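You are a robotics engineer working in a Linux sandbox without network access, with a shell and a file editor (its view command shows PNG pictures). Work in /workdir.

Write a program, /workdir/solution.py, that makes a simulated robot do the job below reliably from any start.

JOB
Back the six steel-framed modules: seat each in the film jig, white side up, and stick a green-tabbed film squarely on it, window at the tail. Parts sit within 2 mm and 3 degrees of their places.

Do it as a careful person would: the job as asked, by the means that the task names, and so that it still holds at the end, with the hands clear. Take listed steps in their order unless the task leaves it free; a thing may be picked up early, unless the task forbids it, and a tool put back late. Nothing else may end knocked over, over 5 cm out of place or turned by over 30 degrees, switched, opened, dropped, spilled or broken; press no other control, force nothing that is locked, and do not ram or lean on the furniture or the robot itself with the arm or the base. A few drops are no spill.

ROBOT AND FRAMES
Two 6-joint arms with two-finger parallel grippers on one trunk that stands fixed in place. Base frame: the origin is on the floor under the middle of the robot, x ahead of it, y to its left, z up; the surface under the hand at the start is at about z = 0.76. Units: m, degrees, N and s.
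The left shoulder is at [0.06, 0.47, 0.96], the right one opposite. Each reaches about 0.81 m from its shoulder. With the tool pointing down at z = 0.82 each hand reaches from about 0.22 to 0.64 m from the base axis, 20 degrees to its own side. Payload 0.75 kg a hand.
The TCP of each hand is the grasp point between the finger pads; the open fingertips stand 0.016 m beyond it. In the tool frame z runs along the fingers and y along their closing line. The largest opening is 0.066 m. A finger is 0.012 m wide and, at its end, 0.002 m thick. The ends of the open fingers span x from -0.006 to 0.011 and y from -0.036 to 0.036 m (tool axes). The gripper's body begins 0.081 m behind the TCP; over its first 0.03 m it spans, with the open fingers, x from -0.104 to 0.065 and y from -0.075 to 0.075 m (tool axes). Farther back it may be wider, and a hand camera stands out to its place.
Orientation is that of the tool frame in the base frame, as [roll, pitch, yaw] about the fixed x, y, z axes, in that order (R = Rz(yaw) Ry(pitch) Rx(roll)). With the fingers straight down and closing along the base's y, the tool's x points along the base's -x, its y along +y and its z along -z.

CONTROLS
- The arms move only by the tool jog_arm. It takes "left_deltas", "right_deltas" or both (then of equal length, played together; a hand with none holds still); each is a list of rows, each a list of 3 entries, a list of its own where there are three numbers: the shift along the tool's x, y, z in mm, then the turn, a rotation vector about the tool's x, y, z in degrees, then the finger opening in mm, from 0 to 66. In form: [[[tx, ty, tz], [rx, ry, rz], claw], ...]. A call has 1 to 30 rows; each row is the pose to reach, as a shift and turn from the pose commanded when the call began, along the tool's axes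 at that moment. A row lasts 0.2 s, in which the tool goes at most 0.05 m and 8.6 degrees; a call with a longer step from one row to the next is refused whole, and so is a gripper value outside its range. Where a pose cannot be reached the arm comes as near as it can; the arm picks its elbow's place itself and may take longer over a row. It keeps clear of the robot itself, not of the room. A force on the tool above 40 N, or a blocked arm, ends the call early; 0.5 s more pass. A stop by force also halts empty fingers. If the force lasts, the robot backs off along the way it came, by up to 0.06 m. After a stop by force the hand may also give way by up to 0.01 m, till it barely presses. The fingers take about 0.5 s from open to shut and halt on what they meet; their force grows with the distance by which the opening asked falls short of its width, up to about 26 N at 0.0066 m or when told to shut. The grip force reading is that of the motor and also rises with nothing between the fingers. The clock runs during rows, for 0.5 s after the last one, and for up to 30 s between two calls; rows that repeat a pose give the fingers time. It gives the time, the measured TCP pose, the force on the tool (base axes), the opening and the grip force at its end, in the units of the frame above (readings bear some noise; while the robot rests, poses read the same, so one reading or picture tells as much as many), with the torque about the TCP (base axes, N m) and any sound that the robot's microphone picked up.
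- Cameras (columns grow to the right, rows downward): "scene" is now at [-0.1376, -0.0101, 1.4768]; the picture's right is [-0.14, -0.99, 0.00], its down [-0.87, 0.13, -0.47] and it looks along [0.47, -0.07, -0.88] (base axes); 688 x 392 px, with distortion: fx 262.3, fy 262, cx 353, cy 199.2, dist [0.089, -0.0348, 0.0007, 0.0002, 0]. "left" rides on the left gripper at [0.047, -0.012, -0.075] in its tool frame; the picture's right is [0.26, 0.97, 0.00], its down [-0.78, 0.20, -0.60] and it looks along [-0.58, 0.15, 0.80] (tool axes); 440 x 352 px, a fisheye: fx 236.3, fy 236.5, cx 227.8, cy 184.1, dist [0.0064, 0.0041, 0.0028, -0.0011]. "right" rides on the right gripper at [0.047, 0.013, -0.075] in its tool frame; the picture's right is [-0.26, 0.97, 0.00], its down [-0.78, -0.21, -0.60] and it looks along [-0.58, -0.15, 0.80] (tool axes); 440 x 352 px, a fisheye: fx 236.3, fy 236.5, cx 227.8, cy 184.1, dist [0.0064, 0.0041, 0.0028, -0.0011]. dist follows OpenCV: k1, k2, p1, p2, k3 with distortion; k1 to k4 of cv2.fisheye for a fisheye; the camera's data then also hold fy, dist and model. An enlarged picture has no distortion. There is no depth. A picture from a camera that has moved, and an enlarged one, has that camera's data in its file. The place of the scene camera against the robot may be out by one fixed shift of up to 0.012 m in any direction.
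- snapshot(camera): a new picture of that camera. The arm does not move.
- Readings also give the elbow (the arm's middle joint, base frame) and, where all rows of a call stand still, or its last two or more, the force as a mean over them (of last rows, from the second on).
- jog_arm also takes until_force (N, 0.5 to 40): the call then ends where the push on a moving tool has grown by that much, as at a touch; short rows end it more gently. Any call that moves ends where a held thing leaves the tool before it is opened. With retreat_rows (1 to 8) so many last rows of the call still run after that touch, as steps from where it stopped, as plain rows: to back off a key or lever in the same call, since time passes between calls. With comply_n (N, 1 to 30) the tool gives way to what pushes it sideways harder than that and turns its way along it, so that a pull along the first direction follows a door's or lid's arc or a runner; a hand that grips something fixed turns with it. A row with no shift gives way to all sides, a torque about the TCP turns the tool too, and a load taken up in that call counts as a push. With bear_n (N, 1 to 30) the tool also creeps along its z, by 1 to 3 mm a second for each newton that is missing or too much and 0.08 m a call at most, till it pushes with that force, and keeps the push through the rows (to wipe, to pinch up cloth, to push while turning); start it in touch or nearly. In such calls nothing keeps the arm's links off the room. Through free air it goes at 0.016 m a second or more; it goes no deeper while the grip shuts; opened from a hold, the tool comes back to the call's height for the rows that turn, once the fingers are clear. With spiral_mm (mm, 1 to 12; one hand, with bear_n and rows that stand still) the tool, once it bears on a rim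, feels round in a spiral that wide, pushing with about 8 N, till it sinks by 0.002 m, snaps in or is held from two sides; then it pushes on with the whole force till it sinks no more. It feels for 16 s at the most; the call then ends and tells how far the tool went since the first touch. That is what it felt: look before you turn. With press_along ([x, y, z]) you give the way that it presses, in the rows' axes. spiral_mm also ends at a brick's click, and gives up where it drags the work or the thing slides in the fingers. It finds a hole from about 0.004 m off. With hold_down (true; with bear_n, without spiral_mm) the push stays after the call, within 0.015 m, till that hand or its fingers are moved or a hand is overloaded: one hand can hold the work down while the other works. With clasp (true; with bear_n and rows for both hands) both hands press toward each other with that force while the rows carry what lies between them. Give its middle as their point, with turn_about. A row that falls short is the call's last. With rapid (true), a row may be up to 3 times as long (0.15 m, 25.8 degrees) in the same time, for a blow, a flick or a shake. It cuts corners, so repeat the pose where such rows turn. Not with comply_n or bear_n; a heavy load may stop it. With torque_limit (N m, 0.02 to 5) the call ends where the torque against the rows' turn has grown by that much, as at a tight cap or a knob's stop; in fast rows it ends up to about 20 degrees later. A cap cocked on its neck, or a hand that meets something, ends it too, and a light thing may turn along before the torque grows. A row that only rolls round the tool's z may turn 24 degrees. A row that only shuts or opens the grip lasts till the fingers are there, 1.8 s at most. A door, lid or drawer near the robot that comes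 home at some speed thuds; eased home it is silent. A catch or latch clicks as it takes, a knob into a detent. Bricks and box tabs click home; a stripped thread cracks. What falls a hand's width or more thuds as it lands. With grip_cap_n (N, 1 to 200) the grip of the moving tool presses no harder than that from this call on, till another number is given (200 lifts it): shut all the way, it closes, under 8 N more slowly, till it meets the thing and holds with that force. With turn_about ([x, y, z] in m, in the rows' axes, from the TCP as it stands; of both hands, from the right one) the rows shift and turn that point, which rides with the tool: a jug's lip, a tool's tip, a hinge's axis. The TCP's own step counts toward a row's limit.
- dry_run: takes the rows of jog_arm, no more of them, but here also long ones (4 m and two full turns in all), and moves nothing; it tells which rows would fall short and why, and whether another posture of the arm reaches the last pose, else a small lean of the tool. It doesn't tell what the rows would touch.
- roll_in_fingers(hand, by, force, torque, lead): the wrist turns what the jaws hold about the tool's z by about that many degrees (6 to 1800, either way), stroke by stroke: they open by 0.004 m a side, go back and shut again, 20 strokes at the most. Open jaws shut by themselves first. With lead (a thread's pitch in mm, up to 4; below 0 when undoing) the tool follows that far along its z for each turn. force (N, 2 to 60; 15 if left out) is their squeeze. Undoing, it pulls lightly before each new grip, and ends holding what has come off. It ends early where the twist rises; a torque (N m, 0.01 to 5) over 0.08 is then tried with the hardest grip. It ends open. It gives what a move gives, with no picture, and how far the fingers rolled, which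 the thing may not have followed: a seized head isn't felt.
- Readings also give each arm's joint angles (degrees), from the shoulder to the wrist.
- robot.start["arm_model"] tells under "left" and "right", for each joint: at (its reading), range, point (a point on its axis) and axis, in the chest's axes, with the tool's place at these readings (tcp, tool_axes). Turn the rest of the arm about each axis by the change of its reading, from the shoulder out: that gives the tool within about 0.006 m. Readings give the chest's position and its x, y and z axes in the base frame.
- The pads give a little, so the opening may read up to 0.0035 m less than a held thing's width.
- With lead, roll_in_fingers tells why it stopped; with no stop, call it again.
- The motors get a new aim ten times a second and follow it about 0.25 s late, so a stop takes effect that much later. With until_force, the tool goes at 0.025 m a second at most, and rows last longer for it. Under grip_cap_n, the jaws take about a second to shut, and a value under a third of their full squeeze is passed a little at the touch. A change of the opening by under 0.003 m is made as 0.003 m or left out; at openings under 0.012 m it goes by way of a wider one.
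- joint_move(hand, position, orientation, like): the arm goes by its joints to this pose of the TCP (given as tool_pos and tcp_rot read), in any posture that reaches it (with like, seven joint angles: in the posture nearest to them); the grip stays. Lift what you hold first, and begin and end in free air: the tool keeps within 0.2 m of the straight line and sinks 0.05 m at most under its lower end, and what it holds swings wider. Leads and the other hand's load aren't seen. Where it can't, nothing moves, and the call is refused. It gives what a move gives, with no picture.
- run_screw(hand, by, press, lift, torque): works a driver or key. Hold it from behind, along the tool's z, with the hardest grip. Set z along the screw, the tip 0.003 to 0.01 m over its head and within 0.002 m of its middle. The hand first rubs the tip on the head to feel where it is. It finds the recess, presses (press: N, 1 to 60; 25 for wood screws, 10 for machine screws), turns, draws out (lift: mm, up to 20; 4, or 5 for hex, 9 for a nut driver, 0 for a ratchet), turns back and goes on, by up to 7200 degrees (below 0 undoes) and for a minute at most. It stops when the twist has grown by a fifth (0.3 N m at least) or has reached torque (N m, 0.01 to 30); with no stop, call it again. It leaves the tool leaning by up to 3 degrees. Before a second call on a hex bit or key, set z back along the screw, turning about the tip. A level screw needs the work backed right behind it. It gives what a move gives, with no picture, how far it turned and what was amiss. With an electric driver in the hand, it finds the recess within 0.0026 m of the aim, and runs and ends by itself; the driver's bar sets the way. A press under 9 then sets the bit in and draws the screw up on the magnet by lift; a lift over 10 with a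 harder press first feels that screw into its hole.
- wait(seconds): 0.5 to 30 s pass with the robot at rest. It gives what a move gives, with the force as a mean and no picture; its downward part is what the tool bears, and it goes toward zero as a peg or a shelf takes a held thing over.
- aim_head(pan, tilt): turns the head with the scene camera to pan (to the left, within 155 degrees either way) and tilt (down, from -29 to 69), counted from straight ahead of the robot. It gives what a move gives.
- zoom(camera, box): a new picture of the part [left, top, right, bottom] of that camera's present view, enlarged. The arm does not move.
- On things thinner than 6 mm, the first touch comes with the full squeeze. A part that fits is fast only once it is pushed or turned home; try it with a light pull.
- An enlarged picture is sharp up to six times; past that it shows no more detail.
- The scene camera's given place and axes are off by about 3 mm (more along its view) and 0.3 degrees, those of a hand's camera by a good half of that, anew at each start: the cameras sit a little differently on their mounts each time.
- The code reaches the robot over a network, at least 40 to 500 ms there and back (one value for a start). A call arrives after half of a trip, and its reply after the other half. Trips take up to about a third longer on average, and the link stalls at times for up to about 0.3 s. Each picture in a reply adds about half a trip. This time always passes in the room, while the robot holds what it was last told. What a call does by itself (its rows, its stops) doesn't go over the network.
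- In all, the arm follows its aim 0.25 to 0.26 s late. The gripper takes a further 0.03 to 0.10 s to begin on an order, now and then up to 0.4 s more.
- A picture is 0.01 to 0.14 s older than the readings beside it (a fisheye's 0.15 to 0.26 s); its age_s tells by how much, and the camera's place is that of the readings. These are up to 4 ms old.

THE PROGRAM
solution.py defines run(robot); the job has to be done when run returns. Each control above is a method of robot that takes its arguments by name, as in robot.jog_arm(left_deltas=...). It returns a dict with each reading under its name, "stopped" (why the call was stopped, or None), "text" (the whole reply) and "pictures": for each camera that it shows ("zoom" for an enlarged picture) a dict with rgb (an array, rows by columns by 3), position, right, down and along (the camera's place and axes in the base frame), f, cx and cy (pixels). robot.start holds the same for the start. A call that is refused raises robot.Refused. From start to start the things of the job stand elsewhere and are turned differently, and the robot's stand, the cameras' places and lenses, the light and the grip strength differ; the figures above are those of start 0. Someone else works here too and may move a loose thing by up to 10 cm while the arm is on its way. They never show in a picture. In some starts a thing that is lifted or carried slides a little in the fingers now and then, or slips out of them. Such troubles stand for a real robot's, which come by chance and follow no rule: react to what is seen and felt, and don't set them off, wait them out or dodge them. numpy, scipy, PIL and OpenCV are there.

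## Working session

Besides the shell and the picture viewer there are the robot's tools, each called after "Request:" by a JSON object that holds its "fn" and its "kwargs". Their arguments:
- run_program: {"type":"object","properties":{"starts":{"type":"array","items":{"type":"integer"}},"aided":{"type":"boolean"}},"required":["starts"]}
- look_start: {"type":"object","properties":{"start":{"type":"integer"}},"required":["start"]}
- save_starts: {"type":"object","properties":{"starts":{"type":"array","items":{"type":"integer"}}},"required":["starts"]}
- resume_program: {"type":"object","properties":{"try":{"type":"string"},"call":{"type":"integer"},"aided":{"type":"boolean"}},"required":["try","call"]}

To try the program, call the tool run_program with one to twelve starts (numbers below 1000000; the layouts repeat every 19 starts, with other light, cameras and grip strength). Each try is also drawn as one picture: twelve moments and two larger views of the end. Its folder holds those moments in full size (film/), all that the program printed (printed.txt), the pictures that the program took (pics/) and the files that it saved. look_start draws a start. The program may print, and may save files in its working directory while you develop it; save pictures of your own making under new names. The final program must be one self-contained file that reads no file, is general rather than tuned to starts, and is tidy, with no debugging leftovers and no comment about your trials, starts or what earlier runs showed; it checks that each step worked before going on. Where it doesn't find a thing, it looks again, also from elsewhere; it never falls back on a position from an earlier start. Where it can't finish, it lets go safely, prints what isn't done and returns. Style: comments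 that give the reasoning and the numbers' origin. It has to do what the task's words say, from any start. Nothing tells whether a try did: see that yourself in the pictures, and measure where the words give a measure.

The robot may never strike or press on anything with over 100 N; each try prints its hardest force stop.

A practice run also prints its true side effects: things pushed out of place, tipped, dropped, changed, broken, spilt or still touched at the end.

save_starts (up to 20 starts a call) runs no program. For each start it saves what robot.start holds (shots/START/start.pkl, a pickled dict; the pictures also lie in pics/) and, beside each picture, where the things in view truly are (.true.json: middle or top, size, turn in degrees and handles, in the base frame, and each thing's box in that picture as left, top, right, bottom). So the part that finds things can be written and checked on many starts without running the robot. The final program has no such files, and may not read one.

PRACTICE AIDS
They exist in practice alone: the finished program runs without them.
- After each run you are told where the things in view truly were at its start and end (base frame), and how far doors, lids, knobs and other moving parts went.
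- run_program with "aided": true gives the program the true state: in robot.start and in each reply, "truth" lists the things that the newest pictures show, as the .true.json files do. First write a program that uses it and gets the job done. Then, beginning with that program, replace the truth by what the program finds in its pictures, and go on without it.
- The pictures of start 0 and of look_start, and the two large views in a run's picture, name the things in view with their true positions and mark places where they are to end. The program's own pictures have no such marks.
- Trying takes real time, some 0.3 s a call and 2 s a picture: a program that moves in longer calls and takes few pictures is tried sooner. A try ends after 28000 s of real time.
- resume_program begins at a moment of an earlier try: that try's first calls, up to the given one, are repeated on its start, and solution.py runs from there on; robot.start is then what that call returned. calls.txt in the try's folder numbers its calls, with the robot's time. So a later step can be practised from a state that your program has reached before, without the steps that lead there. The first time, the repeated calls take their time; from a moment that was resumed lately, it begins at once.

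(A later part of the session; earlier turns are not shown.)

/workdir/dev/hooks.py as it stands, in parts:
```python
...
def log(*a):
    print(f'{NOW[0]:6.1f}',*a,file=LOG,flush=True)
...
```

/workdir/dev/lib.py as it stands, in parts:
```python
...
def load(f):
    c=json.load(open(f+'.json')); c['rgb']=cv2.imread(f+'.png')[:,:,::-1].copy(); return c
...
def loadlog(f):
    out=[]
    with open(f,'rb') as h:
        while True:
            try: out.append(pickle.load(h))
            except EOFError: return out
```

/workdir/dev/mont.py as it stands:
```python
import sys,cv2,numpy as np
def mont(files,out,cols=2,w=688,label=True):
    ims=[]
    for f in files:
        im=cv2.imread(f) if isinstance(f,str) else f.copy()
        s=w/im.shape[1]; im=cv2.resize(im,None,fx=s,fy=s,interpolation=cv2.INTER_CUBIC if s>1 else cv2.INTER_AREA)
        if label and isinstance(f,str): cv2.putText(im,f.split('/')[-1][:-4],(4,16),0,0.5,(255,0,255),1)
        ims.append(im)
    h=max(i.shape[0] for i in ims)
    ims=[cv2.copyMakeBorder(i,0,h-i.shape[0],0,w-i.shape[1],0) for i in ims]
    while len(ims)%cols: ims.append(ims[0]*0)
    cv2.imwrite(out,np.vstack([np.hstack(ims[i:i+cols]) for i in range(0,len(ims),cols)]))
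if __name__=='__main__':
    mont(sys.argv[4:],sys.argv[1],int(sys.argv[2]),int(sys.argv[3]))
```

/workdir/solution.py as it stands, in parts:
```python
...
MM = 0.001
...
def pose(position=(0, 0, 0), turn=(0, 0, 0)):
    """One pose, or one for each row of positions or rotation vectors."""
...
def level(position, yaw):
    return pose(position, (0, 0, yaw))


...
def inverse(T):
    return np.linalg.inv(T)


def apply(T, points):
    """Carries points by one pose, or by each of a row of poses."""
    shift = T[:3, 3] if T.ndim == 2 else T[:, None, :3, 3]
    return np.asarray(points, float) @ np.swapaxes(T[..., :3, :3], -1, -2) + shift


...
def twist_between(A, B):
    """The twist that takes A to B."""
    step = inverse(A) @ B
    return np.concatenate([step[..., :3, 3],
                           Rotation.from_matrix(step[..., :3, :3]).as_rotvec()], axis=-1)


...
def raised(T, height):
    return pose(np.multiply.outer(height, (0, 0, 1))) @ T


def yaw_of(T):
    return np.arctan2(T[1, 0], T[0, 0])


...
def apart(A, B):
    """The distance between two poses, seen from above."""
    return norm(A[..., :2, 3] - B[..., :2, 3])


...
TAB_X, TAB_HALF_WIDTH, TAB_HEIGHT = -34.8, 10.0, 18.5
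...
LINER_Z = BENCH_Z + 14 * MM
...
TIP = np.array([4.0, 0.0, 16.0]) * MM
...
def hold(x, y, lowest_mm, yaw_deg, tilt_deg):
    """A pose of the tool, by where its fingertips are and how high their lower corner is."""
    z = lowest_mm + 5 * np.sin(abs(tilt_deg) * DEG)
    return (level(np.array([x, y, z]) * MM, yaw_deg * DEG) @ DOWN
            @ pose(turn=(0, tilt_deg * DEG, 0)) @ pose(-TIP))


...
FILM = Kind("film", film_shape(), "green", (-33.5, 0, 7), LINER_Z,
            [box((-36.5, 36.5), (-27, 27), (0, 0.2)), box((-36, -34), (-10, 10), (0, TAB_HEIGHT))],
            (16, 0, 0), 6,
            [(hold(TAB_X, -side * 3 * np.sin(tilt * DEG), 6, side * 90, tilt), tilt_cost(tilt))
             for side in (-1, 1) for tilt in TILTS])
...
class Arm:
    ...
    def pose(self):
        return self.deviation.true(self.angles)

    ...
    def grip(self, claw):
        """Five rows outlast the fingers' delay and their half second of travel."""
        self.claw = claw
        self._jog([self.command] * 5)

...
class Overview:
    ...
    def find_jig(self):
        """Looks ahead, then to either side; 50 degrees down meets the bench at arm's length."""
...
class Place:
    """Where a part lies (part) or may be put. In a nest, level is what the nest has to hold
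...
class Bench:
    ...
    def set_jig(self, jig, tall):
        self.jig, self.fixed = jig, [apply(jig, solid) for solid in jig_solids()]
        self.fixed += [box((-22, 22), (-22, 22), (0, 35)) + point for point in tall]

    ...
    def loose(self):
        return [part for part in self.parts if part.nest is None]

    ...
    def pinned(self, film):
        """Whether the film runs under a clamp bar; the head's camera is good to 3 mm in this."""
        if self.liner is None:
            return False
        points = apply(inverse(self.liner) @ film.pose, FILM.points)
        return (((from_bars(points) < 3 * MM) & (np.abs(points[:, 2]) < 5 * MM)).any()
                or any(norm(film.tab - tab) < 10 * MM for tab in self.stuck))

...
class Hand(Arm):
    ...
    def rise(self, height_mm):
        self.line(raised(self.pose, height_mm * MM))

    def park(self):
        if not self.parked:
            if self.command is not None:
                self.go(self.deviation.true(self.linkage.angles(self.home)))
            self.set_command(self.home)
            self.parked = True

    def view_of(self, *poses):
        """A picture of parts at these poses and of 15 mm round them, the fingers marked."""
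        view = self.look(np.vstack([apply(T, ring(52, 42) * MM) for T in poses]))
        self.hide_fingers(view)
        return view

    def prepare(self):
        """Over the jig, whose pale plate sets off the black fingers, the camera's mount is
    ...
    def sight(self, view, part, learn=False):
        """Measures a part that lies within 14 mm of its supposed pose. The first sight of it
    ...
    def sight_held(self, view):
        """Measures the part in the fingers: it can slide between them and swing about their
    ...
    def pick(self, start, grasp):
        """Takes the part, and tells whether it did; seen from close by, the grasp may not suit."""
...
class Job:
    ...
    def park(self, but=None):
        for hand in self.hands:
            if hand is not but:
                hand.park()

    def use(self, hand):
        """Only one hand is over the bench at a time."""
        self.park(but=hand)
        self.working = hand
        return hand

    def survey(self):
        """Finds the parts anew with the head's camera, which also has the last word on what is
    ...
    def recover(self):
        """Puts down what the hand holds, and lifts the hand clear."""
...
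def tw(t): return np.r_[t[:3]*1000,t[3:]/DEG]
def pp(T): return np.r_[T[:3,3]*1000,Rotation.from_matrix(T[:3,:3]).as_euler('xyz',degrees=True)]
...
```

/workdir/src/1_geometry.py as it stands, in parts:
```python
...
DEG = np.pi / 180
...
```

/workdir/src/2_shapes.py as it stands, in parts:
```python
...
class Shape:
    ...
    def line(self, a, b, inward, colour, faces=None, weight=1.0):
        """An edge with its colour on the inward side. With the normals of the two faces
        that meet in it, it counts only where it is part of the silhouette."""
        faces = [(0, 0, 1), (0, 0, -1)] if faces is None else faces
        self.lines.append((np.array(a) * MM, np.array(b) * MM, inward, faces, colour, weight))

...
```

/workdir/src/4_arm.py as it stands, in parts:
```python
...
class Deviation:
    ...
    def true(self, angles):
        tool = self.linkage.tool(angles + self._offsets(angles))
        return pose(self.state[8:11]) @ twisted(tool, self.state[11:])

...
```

```bash
cd /workdir; awk '$1>=871 && $1<=899.6' runs/030_start57/log.txt | cut -c1-170; echo; awk '$1>=590 && $1<=640' runs/030_start48/log.txt | cut -c1-170; cat > dev/t14.py <<'P'
import sys,re,glob,numpy as np
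np.set_printoptions(linewidth=200,precision=1,suppress=True)
rows=[]
def nums(s): return [float(x) for x in re.findall(r'-?\d+\.?\d*',s)]
for run in sys.argv[1:]:
    L=open(f'/workdir/runs/{run}/log.txt').read().split('\n'); kind=None; cur=None
    for l in L:
        w=l.split()
        if len(w)<2: continue
        if w[1]=='pick': kind=w[3]; side=w[2]; tilt=l.split('tilt')[1].split()[0]; cur=None
        if w[1]=='put': cur=dict(nest=w[2],level=w[3],lines=[],t=w[0],open=False,lean=abs(nums(l)[-3])+abs(nums(l)[-2])>1)
        if cur and w[1]=='line' and not cur['open']: cur['lines'].append((w[2]=='T',nums(l.split('line')[1])[:3]))
        if cur and w[1]=='grip': cur['open']=True
        if cur and w[1]=='CHECK':
            if kind=='film':
                T=[x for t,x in cur['lines'] if t]; 
                rows.append((run[4:],cur['t'],side[0],tilt,cur['nest'],cur['lean'],len(cur['lines']),len(T),np.array(T[-1]),np.array(nums(l)[1:])))
            cur=None
for r in rows:
    if max(np.hypot(*r[8][:2]),np.hypot(*r[9][:2]))>1.8 or r[9][2]>1.5: print(*r)
m=np.array([r[8] for r in rows]); c=np.array([r[9] for r in rows]); print(len(rows),'miss rms',np.sqrt((m**2).mean(0)),'check mean',c.mean(0),'sd',c.std(0))
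P
python3 dev/t14.py $(cd runs; ls -d 029_* 030_*)
```

```text
 871.8       line   [0.9 0.7 1.1] turn 0.8 F [ 4.8  1.8 -5.1]
 871.8     held 0.96 765 m0.65 w 0.0 23.6 slip [-3.7  1.1 -0.6 -0.1  1.   1.1] o111
 871.8  put 2 1 [363.1  35.1 785.    0.    0.   -0.2]
 885.7       travel right [327.9  25.6 842.5 179.3 -20.   89.5] [ 0.4  0.  -0.8] q [ 57.3  40.7  66.2  15.7  49.6 141.5]
 885.7     held 0.89 989 m0.60 w 0.0 23.2 slip [ 0.1  1.6 -6.  -1.6 -0.1 -0.6] o112
 885.7     jig True 0.89 645 tip moved [-0.6  0.5  0.4] [ 0.1 -0.2 -0. ] o113
 888.3       line   [ 0.5 -0.7 -1.6] turn 0.3 F [2.  3.5 2.7]
 888.3     held 0.77 710 m0.61 w 0.0 23.2 slip [ 0.  -0.  -0.2  0.3 -0.4 -0. ] 
 888.3     jig True 0.86 964 tip moved [-0.4 -0.2 -0.2] [-0.1  0.2 -0.1] o114
 890.5       line   [ 0.2 -1.2 -2.5] turn 0.6 F [-3.5 -5.4 -2.8]
 892.7       line T [-0.2 -0.2  2.9] turn 0.7 F [-4.2 -8.5  6.8]
 894.9       grip 16 15.9 0.1 F [-2.8 -5.2  2.1]
 897.3       line T [ 0.2  0.1 -0.7] turn 0.4 F [ 3.2  4.5 -5.2]
 899.5       line   [ 0.1 -0.7 -1.2] turn 0.7 F [ 4.4  7.  -3.8]
 899.5     jig True 0.86 1075 tip moved [ 0.3 -0.1 -0. ] [ 0.  -0.1  0. ] o115
 899.5     sight film 0.88 844 m0.79 off [ 0.3 -3.   1.8 -4.3 -0.3 -0.2] now [363.4  32.1 786.8  -4.3  -0.3  -0.4] tip moved [0. 0. 0.] o116
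 899.5   CHECK False [ 0.3 -3.   1.8 -4.3 -0.3 -0.2]
 899.5 TROUBLE <run_path>.Trouble: the film in nest 3 does not seem to be seated

 591.9       line T [1.2 0.1 0.3] turn 0.3 F [-4.1 -0.5  2.7]
 593.8       grip 0 0.0 32.7 F [-5.2 -0.4  2.4]
 595.9       line T [-0.5 -0.8 -1.2] turn 0.2 F [ 1.3 -0.1 -6.6]
 597.5       line   [-1.3 -0.2 -1.8] turn 0.1 F [ 0.7  0.8 -6.3]
 597.5     held 0.88 698 m0.55 w 0.0 32.3 slip [0.9 1.3 0.1 0.2 0.  0. ] 
 597.5  put 3 1 [519.1 -94.6 785.    0.    0.    0. ]
 602.8       travel right [ 484.1 -101.   842.2 -179.9   -9.5   90. ] [ 0.2  0.  -0.9] q [ 37.6  32.6  48.9  11.3  70.2 127.2]
 602.8     held 0.93 897 m0.45 w 0.0 32.5 slip [-0.  -0.   0.   0.1  0.1 -0. ] 
 602.8     jig True 0.96 758 tip moved [-0.6 -0.3  0.3] [-0.2  0.1 -0. ] o088
 604.9       line   [1.3 0.9 1.1] turn 0.1 F [0.8 0.1 3.6]
 606.2       line   [0.1 0.3 1.4] turn 0.3 F [4.6 4.9 0.4]
 606.2     held 0.53 417 m0.44 w 0.0 32.0 slip [-0.1  0.7  0.9 -2.4  0.9 -1.2] o089
 606.2     jig True 0.93 876 tip moved [-0.   0.1  0.2] [-0.1 -0.   0. ] o090
 607.9       line   [-0.  -0.8 -1.3] turn 0.4 F [14.2 10.4 -2.6]
 610.0       line T [-0.3  0.5  3.9] turn 0.3 F [-8.4 -6.7  6.4]
 611.5       line T [-0.2  0.6  3.8] turn 0.4 F [-6.4 -4.3  7.3]
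 613.0       line   [ 0.3  0.2 -1. ] turn 0.2 F [10.1  6.6 -5.3]
 613.0     held 0.94 687 m0.48 w 0.0 32.8 slip [-0.  -2.1 -1.  -4.   0.1  1.6] o091
 613.0     jig True 0.92 871 tip moved [ 0.3 -0.  -0.2] [-0.1 -0.  -0. ] o092
 614.9       line   [ 0.2 -1.5 -1.1] turn 0.5 F [13.5  9.3 -4.3]
 617.0       line T [ 1.4 -1.9  5.1] turn 0.5 F [-7.6 -8.   9.2]
 618.5       line T [ 1.5 -1.8  5. ] turn 0.4 F [-4.5 -6.6 10.6]
 620.1       line   [-0.6  0.4 -1. ] turn 0.4 F [ 6.7  4.2 -6.3]
 620.1     held 0.93 691 m0.48 w 0.0 32.2 slip [ 0.2  0.1  0.6  2.1 -0.8 -0.4] 
 620.1     jig True 0.86 796 tip moved [-0.2 -0.2  0. ] [ 0. -0.  0.] o093
 621.7       line   [-0.1 -0.4 -1. ] turn 0.2 F [-10.   -7.4   0.5]
 623.8       line T [1.6 0.5 5. ] turn 0.5 F [-3.8 -3.5  6.8]
 625.3       line T [1.8 0.7 4.8] turn 0.6 F [-1.7 -2.4  7.9]
 626.8       line   [ 0.3 -0.3 -0.6] turn 0.3 F [ 8.8  6.9 -4.7]
 626.8     held 0.92 720 m0.49 w 0.0 32.9 slip [-0.   1.2  0.6  6.6 -0.   0. ] 
 626.8     jig True 0.85 754 tip moved [-0.1  0.2  0.3] [-0.  0. -0.] o094
 628.7       line   [-0.5  0.9 -0.9] turn 0.4 F [-12.   -8.6   0.4]
 630.8       line T [1.7 1.7 5.8] turn 0.6 F [-2.  -2.4  7. ]
 632.5       line T [1.4 1.5 5.4] turn 0.4 F [-4.1 -4.   6.2]
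 634.5       grip 16 15.9 0.1 F [-3.5 -2.5  1.7]
 636.4       line T [-0.3 -0.5 -1.1] turn 0.1 F [11.1  7.6 -2.5]
 638.3       line   [-1.1 -1.2 -1.7] turn 0.3 F [ 1.3  0.2 -4.7]
 638.3     jig True 0.85 949 tip moved [-0.3 -0.1  0.1] [-0. -0. -0.] o095
 638.3     sight film 0.86 1032 m0.84 off [ 2.   1.5  4.3  8.3 -1.2  0.5] now [521.  -93.1 789.3   8.3  -1.2   0.4] tip moved [0. 0. 0.] o096
 638.3   CHECK False [ 2.   1.5  4.3  8.3 -1.2  0.5]
 638.3 TROUBLE <run_path>.Trouble: the film in nest 4 does not seem to be seated
start21 700.3 r 20 1 False 3 1 [ 2.  -0.2  1.1] [ 1.3  0.6 -0.1 -0.3 -0.2  0.4]
start21 904.2 r 20 3 False 7 2 [-0.4 -0.3  2.5] [-0.9  2.   0.7  1.5  0.1 -0. ]
start21 1089.9 l 50 5 False 4 1 [0.5 0.2 1.4] [0.3 0.9 2.7 1.7 0.5 0.5]
start41 622.4 l 27 5 False 2 1 [ 2.  -0.1  1.7] [ 1.1 -0.5  0.9 -0.9  0.   0.6]
start42 575.9 r 45 5 False 3 1 [ 1.1 -0.5  1.5] [ 0.1 -0.1  1.6 -1.3 -0.9 -0.7]
start43 547.7 r 20 0 False 3 1 [ 0.7 -0.   0.9] [ 1.4  1.5 -0.   0.7 -0.1 -0.1]
start44 617.0 r 20 3 False 5 1 [1.3 0.6 2.4] [ 2.5  0.5  1.2  2.5 -0.7  0.3]
start47 1090.7 r 20 0 False 2 1 [1.7 1.4 1.3] [ 0.3  0.2  0.8 -0.3  0.4 -0.2]
start48 551.1 r 10 0 False 2 1 [1.  1.8 2.4] [1.1 0.6 0.3 0.2 0.1 0.1]
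start45 916.7 l 45 2 False 2 1 [ 1.9 -0.4  1.8] [ 1.   0.   0.4  0.2  0.7 -0.3]
start48 513.8 r 45 5 False 3 1 [-0.1  0.4  1.7] [ 0.1 -0.5  1.6 -0.8 -0.8 -0.3]
start48 597.5 r 10 3 False 17 8 [1.4 1.5 5.4] [ 2.   1.5  4.3  8.3 -1.2  0.5]
start48 670.7 r 27 4 False 16 8 [2.  0.5 4.8] [ 2.   0.6  5.7  3.6 -0.4  0.2]
start48 782.7 r 40 4 False 15 8 [ 1.  -1.8  4.8] [-0.1 -2.7  7.  -3.3 -0.2  0.9]
start48 906.1 r 10 1 False 15 8 [1.1 1.2 5.7] [1.7 0.9 6.  3.8 0.  0.4]
start49 364.5 l 34 5 False 3 1 [ 1.1 -0.4  2.4] [ 2.   0.6  1.2 -0.3 -0.9  0. ]
start50 496.2 r 45 4 True 4 1 [ 0.6 -0.7  1.1] [-0.8  0.1  1.9 -0.5  1.1  0.8]
start55 869.1 r 20 0 False 2 1 [-0.4  1.1  1. ] [-0.3 -0.5  2.6  3.   1.2 -0. ]
start56 503.6 r 45 5 False 2 1 [-0.2  0.3  1. ] [ 0.2 -0.5  1.6 -1.6 -0.2  0.6]
start56 750.0 r 10 0 False 3 1 [0.5 1.8 1.7] [-0.1  0.7  0.2  0.3  0.2 -0.1]
start57 616.6 r 10 3 False 4 1 [ 1.9 -0.7  2.3] [ 0.6  0.2  0.3  0.5 -0.1 -1. ]
start57 871.8 r 20 2 False 3 1 [-0.2 -0.2  2.9] [ 0.3 -3.   1.8 -4.3 -0.3 -0.2]
start57 1017.1 r 10 0 False 17 8 [ 2.  -0.9  4.3] [ 1.2 -3.   4.1  0.5 -0.3 -0. ]
start57 1281.8 r 10 0 False 15 8 [0.9 0.4 3.9] [-1.1  0.6  3.8  0.2  0.2  0. ]
start57 1440.9 r 27 0 False 18 8 [0.3 0.5 4.7] [-1.2  0.5  3.9  0.2  0.1  0.2]
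123 miss rms [0.8 0.7 2. ] check mean [ 0.3 -0.   0.8  0.1 -0.2  0.1] sd [0.8 0.8 1.2 1.3 0.5 0.3]
```

```bash
cd /workdir; python3 -c "
import cv2,numpy as np,glob
fs=[glob.glob('runs/030_start48/o%03d*'%i)[0] for i in (88,90,92)]+[glob.glob('runs/030_start57/o%03d*'%i)[0] for i in (113,114,116)]
ims=[cv2.resize(cv2.imread(f),None,fx=.75,fy=.75,interpolation=cv2.INTER_AREA) for f in fs]
H=max(i.shape[0] for i in ims); W=max(i.shape[1] for i in ims)
o=np.zeros((2*H,3*W,3),np.uint8)
for k,i in enumerate(ims): o[k//3*H:k//3*H+i.shape[0],k%3*W:k%3*W+i.shape[1]]=i
cv2.imwrite('/tmp/a.png',o); print(o.shape)
"
```

```text
(1320, 1980, 3)
```

View /tmp/a.png

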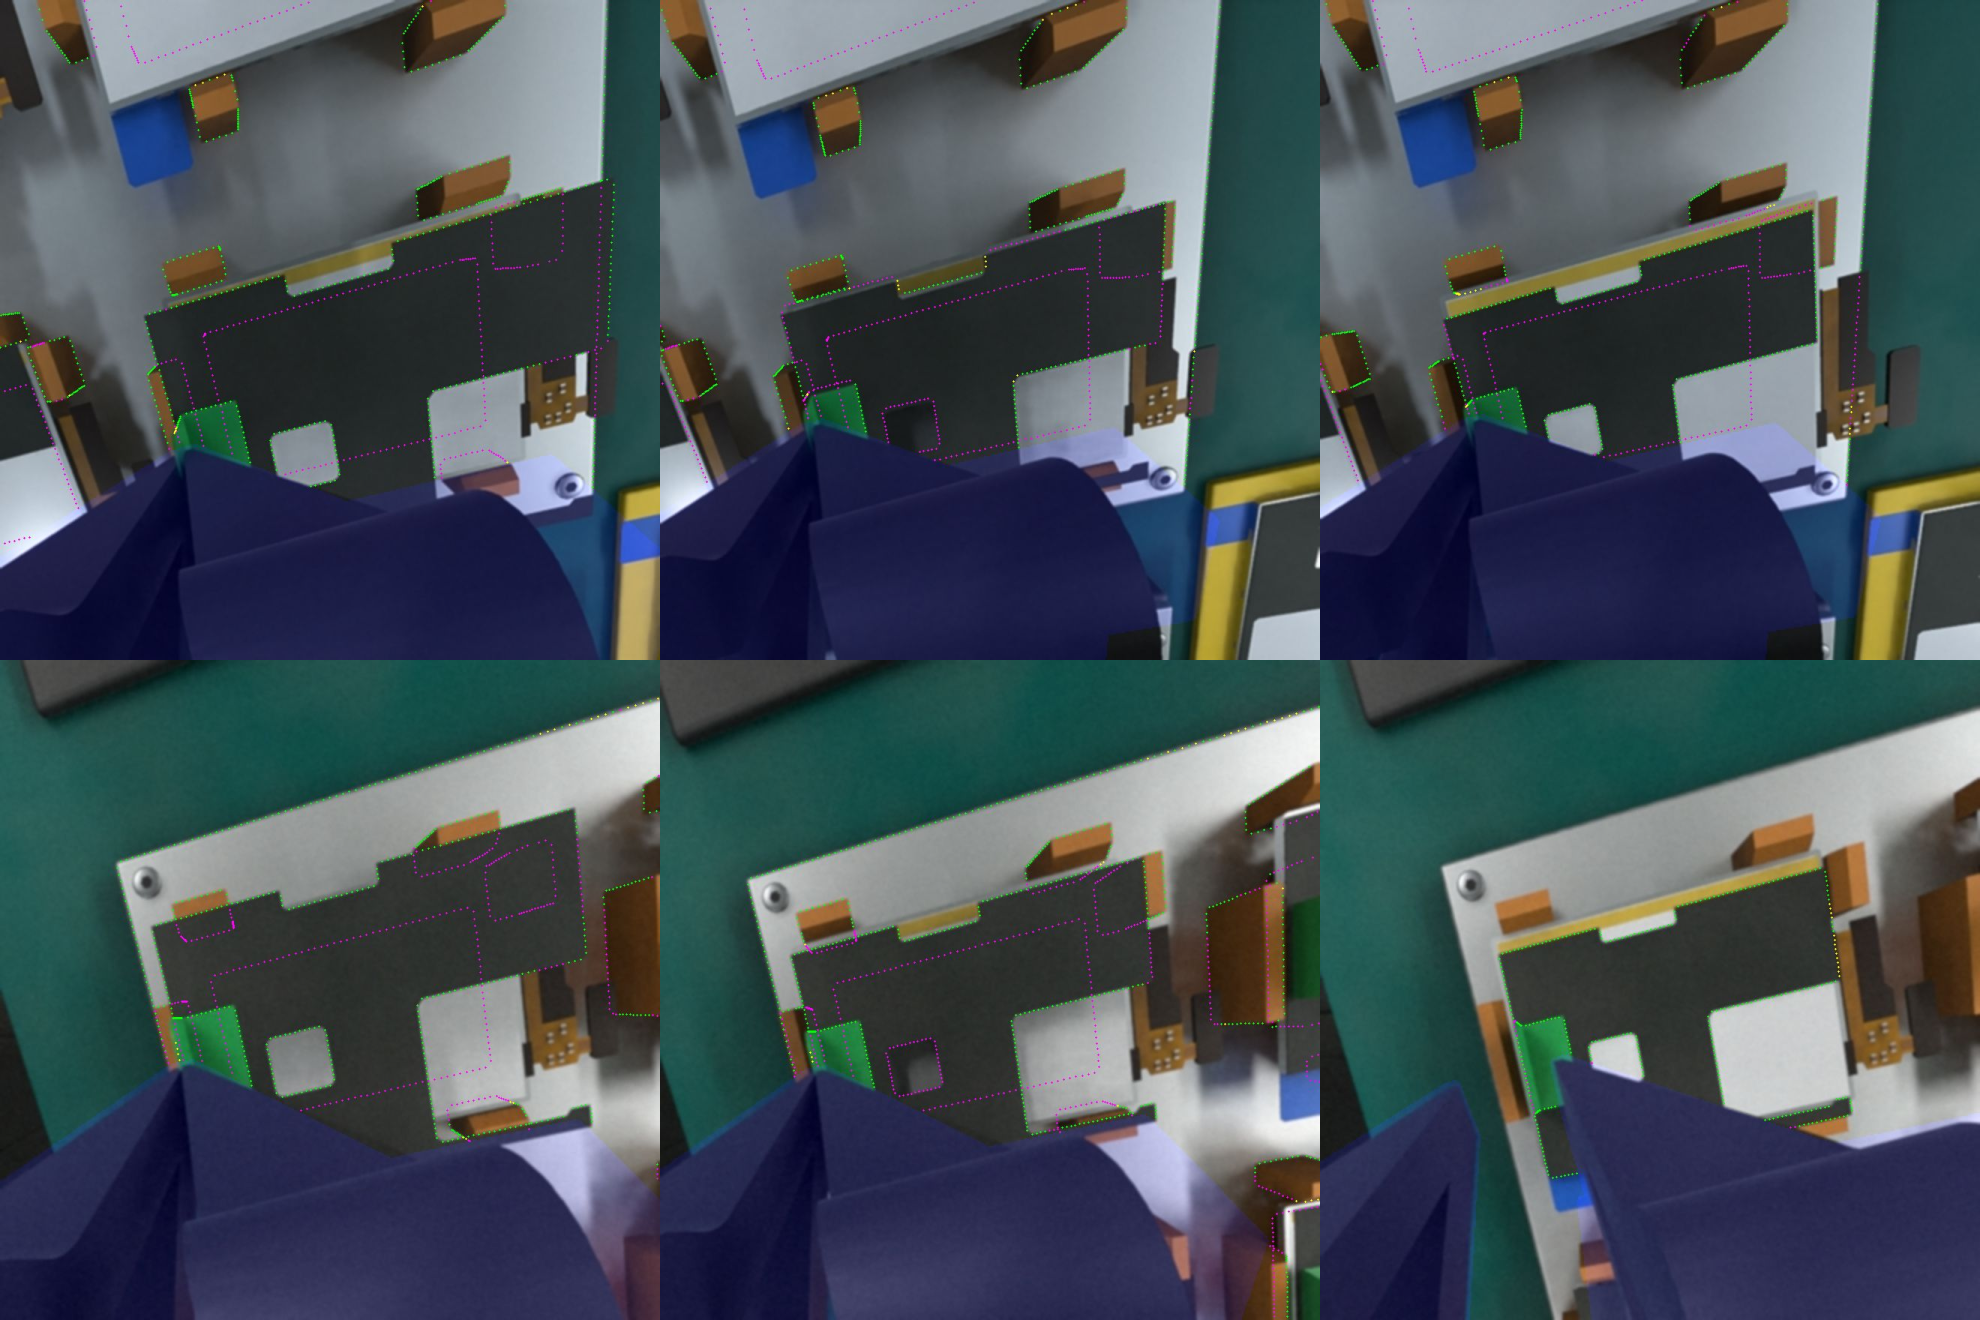

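```bash
cd /workdir; cat > dev/t15.py <<'P'
import sys; sys.path.insert(0,'/workdir/dev')
from lib import *
# per-joint accuracy of short free-air moves
R=[]
for run in glob.glob('/workdir/runs/030_*')+glob.glob('/workdir/runs/029_*'):
    for side,q0,c0,cmds,q1,part,lags,touch,F,t in loadlog(run+'/jogs.pkl'):
        if touch or len(cmds)>7 or c0 is None or np.allclose(cmds[-1],c0): continue
        R.append((q0,c0,cmds,q1,lags))
print(len(R))
for j in range(6):
    q0=np.array([r[0][j] for r in R])/DEG; q1=np.array([r[3][j] for r in R])/DEG
    c=np.array([r[2][-1][j] for r in R])/DEG; lag=np.array([r[4][:,j] for r in R])/DEG
    d=q1-q0; e=c-q1
    print('joint',j,'lags',lag.mean(0),'sd',lag.std(0))
    for lo,hi in ((-9,-1),(-1,-.4),(-.4,-.15),(-.15,-.03),(-.03,.03),(.03,.15),(.15,.4),(.4,1),(1,9)):
        m=(d>lo)&(d<=hi)
        if m.sum()>3: print('   moved %5.2f..%5.2f n %4d  cmd-final mean %.2f sd %.2f'%(lo,hi,m.sum(),e[m].mean(),e[m].std()))
P
python3 dev/t15.py; ls shots | head -3; python3 -c "
import json,glob
f=glob.glob('shots/*/pics/*scene*.true.json')[0]; d=json.load(open(f)); print(json.dumps(d)[:900])"; grep -B6 "left the tool" runs/0{28,29,30}_*/log.txt | grep -E "put|pick|STOP|held " | cut -c1-130
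```

```text
2238
joint 0 lags [-0.15  0.15] sd [0.03 0.03]
   moved -9.00..-1.00 n   44  cmd-final mean -0.11 sd 0.09
   moved -1.00..-0.40 n  104  cmd-final mean -0.15 sd 0.08
   moved -0.40..-0.15 n  203  cmd-final mean -0.12 sd 0.08
   moved -0.15..-0.03 n  396  cmd-final mean -0.11 sd 0.13
   moved -0.03.. 0.03 n  619  cmd-final mean -0.01 sd 0.14
   moved  0.03.. 0.15 n  374  cmd-final mean 0.08 sd 0.13
   moved  0.15.. 0.40 n  282  cmd-final mean 0.13 sd 0.08
   moved  0.40.. 1.00 n  111  cmd-final mean 0.14 sd 0.09
   moved  1.00.. 9.00 n  105  cmd-final mean 0.15 sd 0.11
joint 1 lags [0.34 1.91] sd [0.04 0.08]
   moved -9.00..-1.00 n  729  cmd-final mean 0.32 sd 0.18
   moved -1.00..-0.40 n   30  cmd-final mean 0.68 sd 0.58
   moved -0.40..-0.15 n   75  cmd-final mean 1.42 sd 0.48
   moved -0.15..-0.03 n  121  cmd-final mean 1.25 sd 0.25
   moved -0.03.. 0.03 n  150  cmd-final mean 1.20 sd 0.26
   moved  0.03.. 0.15 n  133  cmd-final mean 1.21 sd 0.33
   moved  0.15.. 0.40 n   73  cmd-final mean 1.36 sd 0.60
   moved  0.40.. 1.00 n   66  cmd-final mean 2.13 sd 0.55
   moved  1.00.. 9.00 n  851  cmd-final mean 2.10 sd 0.36
joint 2 lags [-0.78 -0.03] sd [0.1  0.06]
   moved -9.00..-1.00 n  143  cmd-final mean -0.89 sd 0.40
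   moved -1.00..-0.40 n   56  cmd-final mean -0.04 sd 0.42
   moved -0.40..-0.15 n  264  cmd-final mean -0.17 sd 0.09
   moved -0.15..-0.03 n  474  cmd-final mean -0.33 sd 0.09
   moved -0.03.. 0.03 n  345  cmd-final mean -0.41 sd 0.06
   moved  0.03.. 0.15 n  353  cmd-final mean -0.49 sd 0.06
   moved  0.15.. 0.40 n  245  cmd-final mean -0.65 sd 0.09
   moved  0.40.. 1.00 n   85  cmd-final mean -0.86 sd 0.38
   moved  1.00.. 9.00 n  237  cmd-final mean -0.01 sd 0.32
joint 3 lags [-0.13  0.16] sd [0.06 0.07]
   moved -9.00..-1.00 n  250  cmd-final mean -0.08 sd 0.27
   moved -1.00..-0.40 n  141  cmd-final mean -0.12 sd 0.26
   moved -0.40..-0.15 n  170  cmd-final mean 0.19 sd 0.18
   moved -0.15..-0.03 n  410  cmd-final mean 0.09 sd 0.06
   moved -0.03.. 0.03 n  380  cmd-final mean 0.02 sd 0.05
   moved  0.03.. 0.15 n  422  cmd-final mean -0.05 sd 0.08
   moved  0.15.. 0.40 n  145  cmd-final mean -0.16 sd 0.20
   moved  0.40.. 1.00 n   96  cmd-final mean 0.21 sd 0.25
   moved  1.00.. 9.00 n  211  cmd-final mean 0.18 sd 0.29
joint 4 lags [-0.14  0.11] sd [0.06 0.07]
   moved -9.00..-1.00 n  731  cmd-final mean -0.12 sd 0.27
   moved -1.00..-0.40 n  128  cmd-final mean -0.07 sd 0.21
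   moved -0.40..-0.15 n  104  cmd-final mean -0.19 sd 0.23
   moved -0.15..-0.03 n   39  cmd-final mean -0.17 sd 0.30
   moved -0.03.. 0.03 n   25  cmd-final mean 0.01 sd 0.32
   moved  0.03.. 0.15 n   56  cmd-final mean -0.05 sd 0.32
   moved  0.15.. 0.40 n   85  cmd-final mean 0.08 sd 0.26
   moved  0.40.. 1.00 n  183  cmd-final mean 0.14 sd 0.26
   moved  1.00.. 9.00 n  876  cmd-final mean 0.06 sd 0.24
joint 5 lags [-0.13  0.13] sd [0.06 0.06]
   moved -9.00..-1.00 n  249  cmd-final mean -0.12 sd 0.28
   moved -1.00..-0.40 n  225  cmd-final mean -0.02 sd 0.22
   moved -0.40..-0.15 n  239  cmd-final mean -0.02 sd 0.21
   moved -0.15..-0.03 n  240  cmd-final mean 0.02 sd 0.19
   moved -0.03.. 0.03 n  188  cmd-final mean -0.01 sd 0.14
   moved  0.03.. 0.15 n  265  cmd-final mean -0.02 sd 0.16
   moved  0.15.. 0.40 n  260  cmd-final mean 0.03 sd 0.22
   moved  0.40.. 1.00 n  274  cmd-final mean 0.02 sd 0.21
   moved  1.00.. 9.00 n  269  cmd-final mean 0.12 sd 0.30
0
1
10
{"time_s": 0.0, "things": [{"name": "steel-framed module", "centre": [0.295, 0.415, 0.779], "size": [0.094, 0.067, 0.003], "yaw": -2.0, "tilt": 0, "foot_top_z": [0.777, 0.78], "box": [197, 199, 228, 229]}, {"name": "green-tabbed film", "centre": [0.274, -0.124, 0.783], "size": [0.073, 0.054, 0.019], "yaw": -169.0, "tilt": 1, "foot_top_z": [0.773, 0.794], "box": [396, 218, 422, 246]}, {"name": "steel-framed module", "centre": [0.297, 0.331, 0.779], "size": [0.094, 0.067, 0.003], "yaw": 0.0, "tilt": 0, "foot_top_z": [0.777, 0.78], "box": [229, 200, 257, 229]}, {"name": "green-tabbed film", "centre": [0.287, -0.258, 0.784], "size": [0.073, 0.054, 0.019], "yaw": -12.0, "tilt": 1, "foot_top_z": [0.774, 0.794], "box": [447, 219, 470, 247]}, {"name": "steel-framed module", "centre": [0.3, 0.248, 0.779], "size":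 [0.094, 0.067, 0.003], "yaw": 4.0, "tilt": 0, "foot_top_z": [0.777, 0.78], "box": [2
runs/028_start20/log.txt- 454.2     held 0.63 898 m0.86 w 53.8 29.9 slip [-0.1  1.4  0.4 -0.   0.1 -0.4] 
runs/028_start20/log.txt- 454.2  put 0 0 [ 353.9 -186.2  785.     0.     0.     0. ]
runs/028_start20/log.txt: 457.1    STOP stopped in row 7 (right hand): the held thing left the tool; the commanded pose is now the
runs/028_start20/log.txt: 457.1 TROUBLE <run_path>.Trouble: stopped in row 7 (right hand): the held thing left the tool; the comma
runs/028_start30/log.txt- 192.7     held 0.77 1080 m0.88 w 53.8 29.3 slip [-0.6 -0.1 -0.5  0.1  0.2  0.1] 
runs/028_start30/log.txt- 192.7  put 1 0 [401.6  98.7 785.    0.    0.    0.1]
runs/028_start30/log.txt: 195.5    STOP stopped in row 8 (left hand): the held thing left the tool; the commanded pose is now the 
runs/028_start30/log.txt: 195.5 TROUBLE <run_path>.Trouble: stopped in row 8 (left hand): the held thing left the tool; the comman
runs/028_start30/log.txt- 302.6     held 0.73 1069 m0.89 w 53.8 29.8 slip [ 0.9 -0.   0.4  0.2 -0.3  0.1] 
runs/028_start30/log.txt- 302.6  put 0 0 [401.7  10.7 785.    0.    0.    0.1]
runs/028_start30/log.txt: 309.0    STOP stopped in row 25 (left hand): the held thing left the tool; the commanded pose is now the
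runs/028_start30/log.txt: 309.0 TROUBLE <run_path>.Trouble: stopped in row 25 (left hand): the held thing left the tool; the comma
runs/029_start44/log.txt- 516.4     held 0.84 1183 m0.87 w 53.8 29.9 slip [ 0.1  0.4 -0.3  0.2 -0.  -0.1] 
runs/029_start44/log.txt- 516.4  put 2 0 [409.   41.4 785.    0.    0.    0.1]
runs/029_start44/log.txt: 520.5    STOP stopped in row 12 (left hand): the held thing left the tool; the commanded pose is now the
runs/029_start44/log.txt: 520.5 TROUBLE <run_path>.Trouble: stopped in row 12 (left hand): the held thing left the tool; the comma
runs/029_start48/log.txt- 388.2     held 0.90 1239 m0.88 w 53.8 30.2 slip [ 0.1  0.3 -0.   0.1  0.1 -0. ] 
runs/029_start48/log.txt- 388.2  put 2 0 [412.9  81.3 785.    0.    0.    0. ]
runs/029_start48/log.txt: 390.9    STOP stopped in row 6 (left hand): the held thing left the tool; the commanded pose is now the 
runs/029_start48/log.txt: 390.9 TROUBLE <run_path>.Trouble: stopped in row 6 (left hand): the held thing left the tool; the comman
runs/030_start53/log.txt- 149.8     held 0.82 1314 m0.87 w 53.9 20.6 slip [ 0.6 -0.6 -0.  -0.2 -0.1  0. ] 
runs/030_start53/log.txt- 149.8  put 5 0 [511.6  90.1 785.    0.    0.   -0.1]
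runs/030_start53/log.txt: 153.6    STOP stopped in row 7 (left hand): the held thing left the tool; the commanded pose is now the 
runs/030_start53/log.txt: 153.6 TROUBLE <run_path>.Trouble: stopped in row 7 (left hand): the held thing left the tool; the comman
```

```bash
cd /workdir; cat > dev/t16.py <<'P'
import sys; sys.path.insert(0,'/workdir/dev')
from lib import *
R=[]
for run in glob.glob('/workdir/runs/030_*')+glob.glob('/workdir/runs/029_*'):
    for side,q0,c0,cmds,q1,part,lags,touch,F,t in loadlog(run+'/jogs.pkl'):
        if touch or len(cmds)>5 or c0 is None or np.allclose(cmds[-1],c0): continue
        R.append((q0,c0,cmds,q1,lags))
W=560; im=np.full((2*W,3*W,3),255,np.uint8)
for j in range(6):
    q0=np.array([r[0][j] for r in R])/DEG; q1=np.array([r[3][j] for r in R])/DEG
    c=np.array([r[2][-1][j] for r in R])/DEG
    sh=np.array([abs(r[3][1]-r[0][1]) for r in R])/DEG
    S=[.8,4,2,1.5,1.5,1.5][j]; ox,oy=j%3*W,j//3*W
    def px(x,y): return int(ox+W/2+x/S*W/2),int(oy+W/2-y/S*W/2)
    cv2.line(im,px(-S,0),px(S,0),(200,200,200)); cv2.line(im,px(0,-S),px(0,S),(200,200,200)); cv2.line(im,px(-S,-S),px(S,S),(200,200,200))
    cv2.putText(im,f'j{j} +-{S}',(ox+10,oy+25),0,.7,(0,0,0))
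    for x,y,s in zip(c-q0,q1-q0,sh):
        if abs(x)<S and abs(y)<S: cv2.circle(im,px(x,y),1,(0,0,220) if s<.4 else (200,100,0),-1)
cv2.imwrite('/tmp/a.png',im)
P
python3 dev/t16.py
```

```text
(no output)
```

View /tmp/a.png

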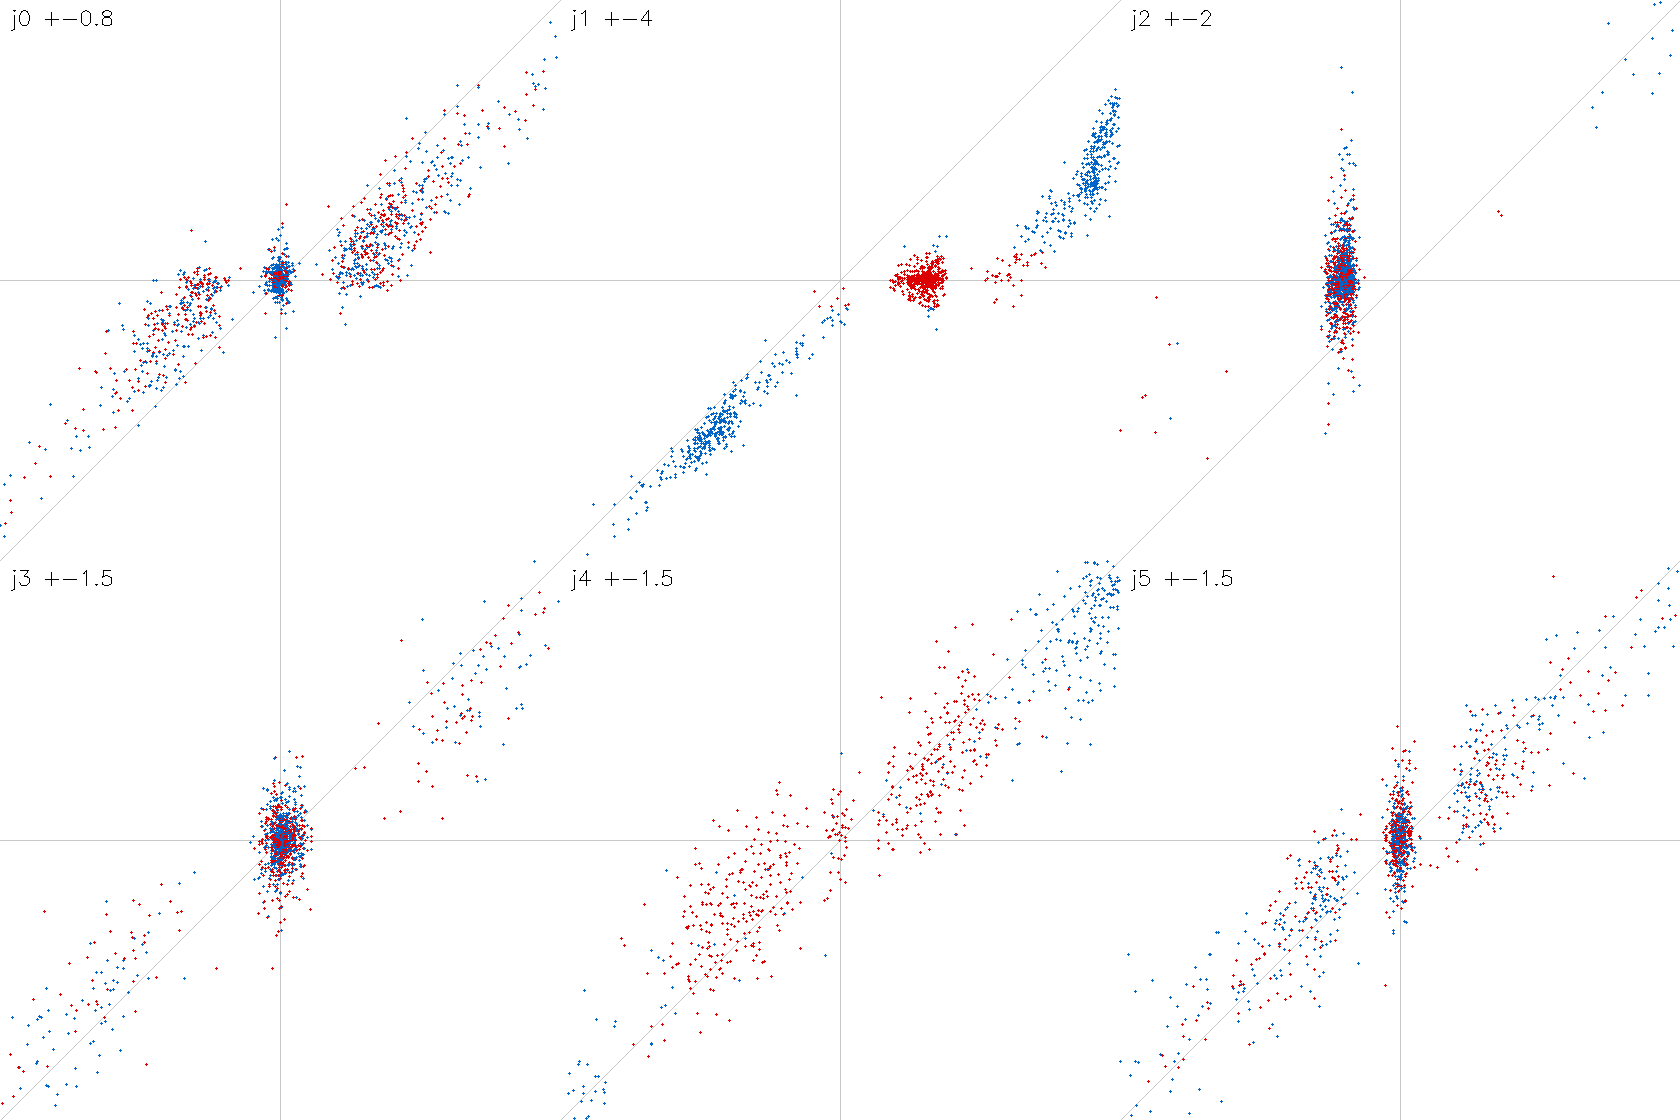

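```bash
cd /workdir; cat build.sh; cat > dev/x1.py <<'P'

# experiment: trimming and dropping a film on the liner
def experiment(robot):
    job=Job(robot); job.park(); assert job.overview.find_jig(); b=job.bench; b.set_jig(job.overview.jig,job.overview.tall); job.survey()
    h=job.use(job.hands[1]); h.prepare()
    film=min((p for p in b.loose() if p.kind is FILM and not b.pinned(p)),key=lambda p:apart(p.pose,b.liner)+abs(yaw_of(p.pose))*.1)
    home=film.pose.copy(); home=level((*home[:2,3],LINER_Z+.0005),0); rng=np.random.default_rng(1)
    for tilt in (20,0,45,10,34):
      for height in (4,7,10):
        g=hold(TAB_X,-3*np.sin(tilt*DEG),6,90,tilt)
        try:
            if not h.pick(Place(film.pose,film),g): continue
            goal=raised(home,height*MM)@inverse(h.held)
            h.line(raised(goal,12*MM)); out=[]
            for i in range(6):
                h.line(goal); m=(h.pose@h.held)[:3,3]-raised(home,height*MM)[:3,3]; out.append(m*1000)
            v=h.view_of(h.pose@h.held); h.sight_held(v); before=film.pose.copy(); P0=h.pose
            h.grip(16); h.part=h.held=None
            v=h.view_of(before); film.pose=level((*before[:2,3],LINER_Z+.0005),yaw_of(before)); h.sight(v,film)
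            print('tilt',tilt,'h',height,'drop',tw(twist_between(level(before[:3,3],yaw_of(before)),film.pose)),'was',pp(before)[3:5],'hand',(apply(h.pose,TIP)-apply(P0,TIP))*1000)
            print('    trims',' '.join('(%.1f %.1f %.1f)'%tuple(m) for m in out))
            h.rise(30)
        except Trouble as t: print('trouble',t); job.recover()
_run=experiment
P
./build.sh dev >/dev/null; cat dev/x1.py >> solution.py
```

```text
#!/bin/bash
# usage: build.sh [dev [steps]]
cd /workdir
cat src/[0-9]_*.py > solution.py
if [ "$1" = dev ]; then cat dev/hooks.py >> solution.py; echo "STEPS=${2:-999}" >> solution.py; fi
python3 -m py_compile solution.py && wc solution.py
```

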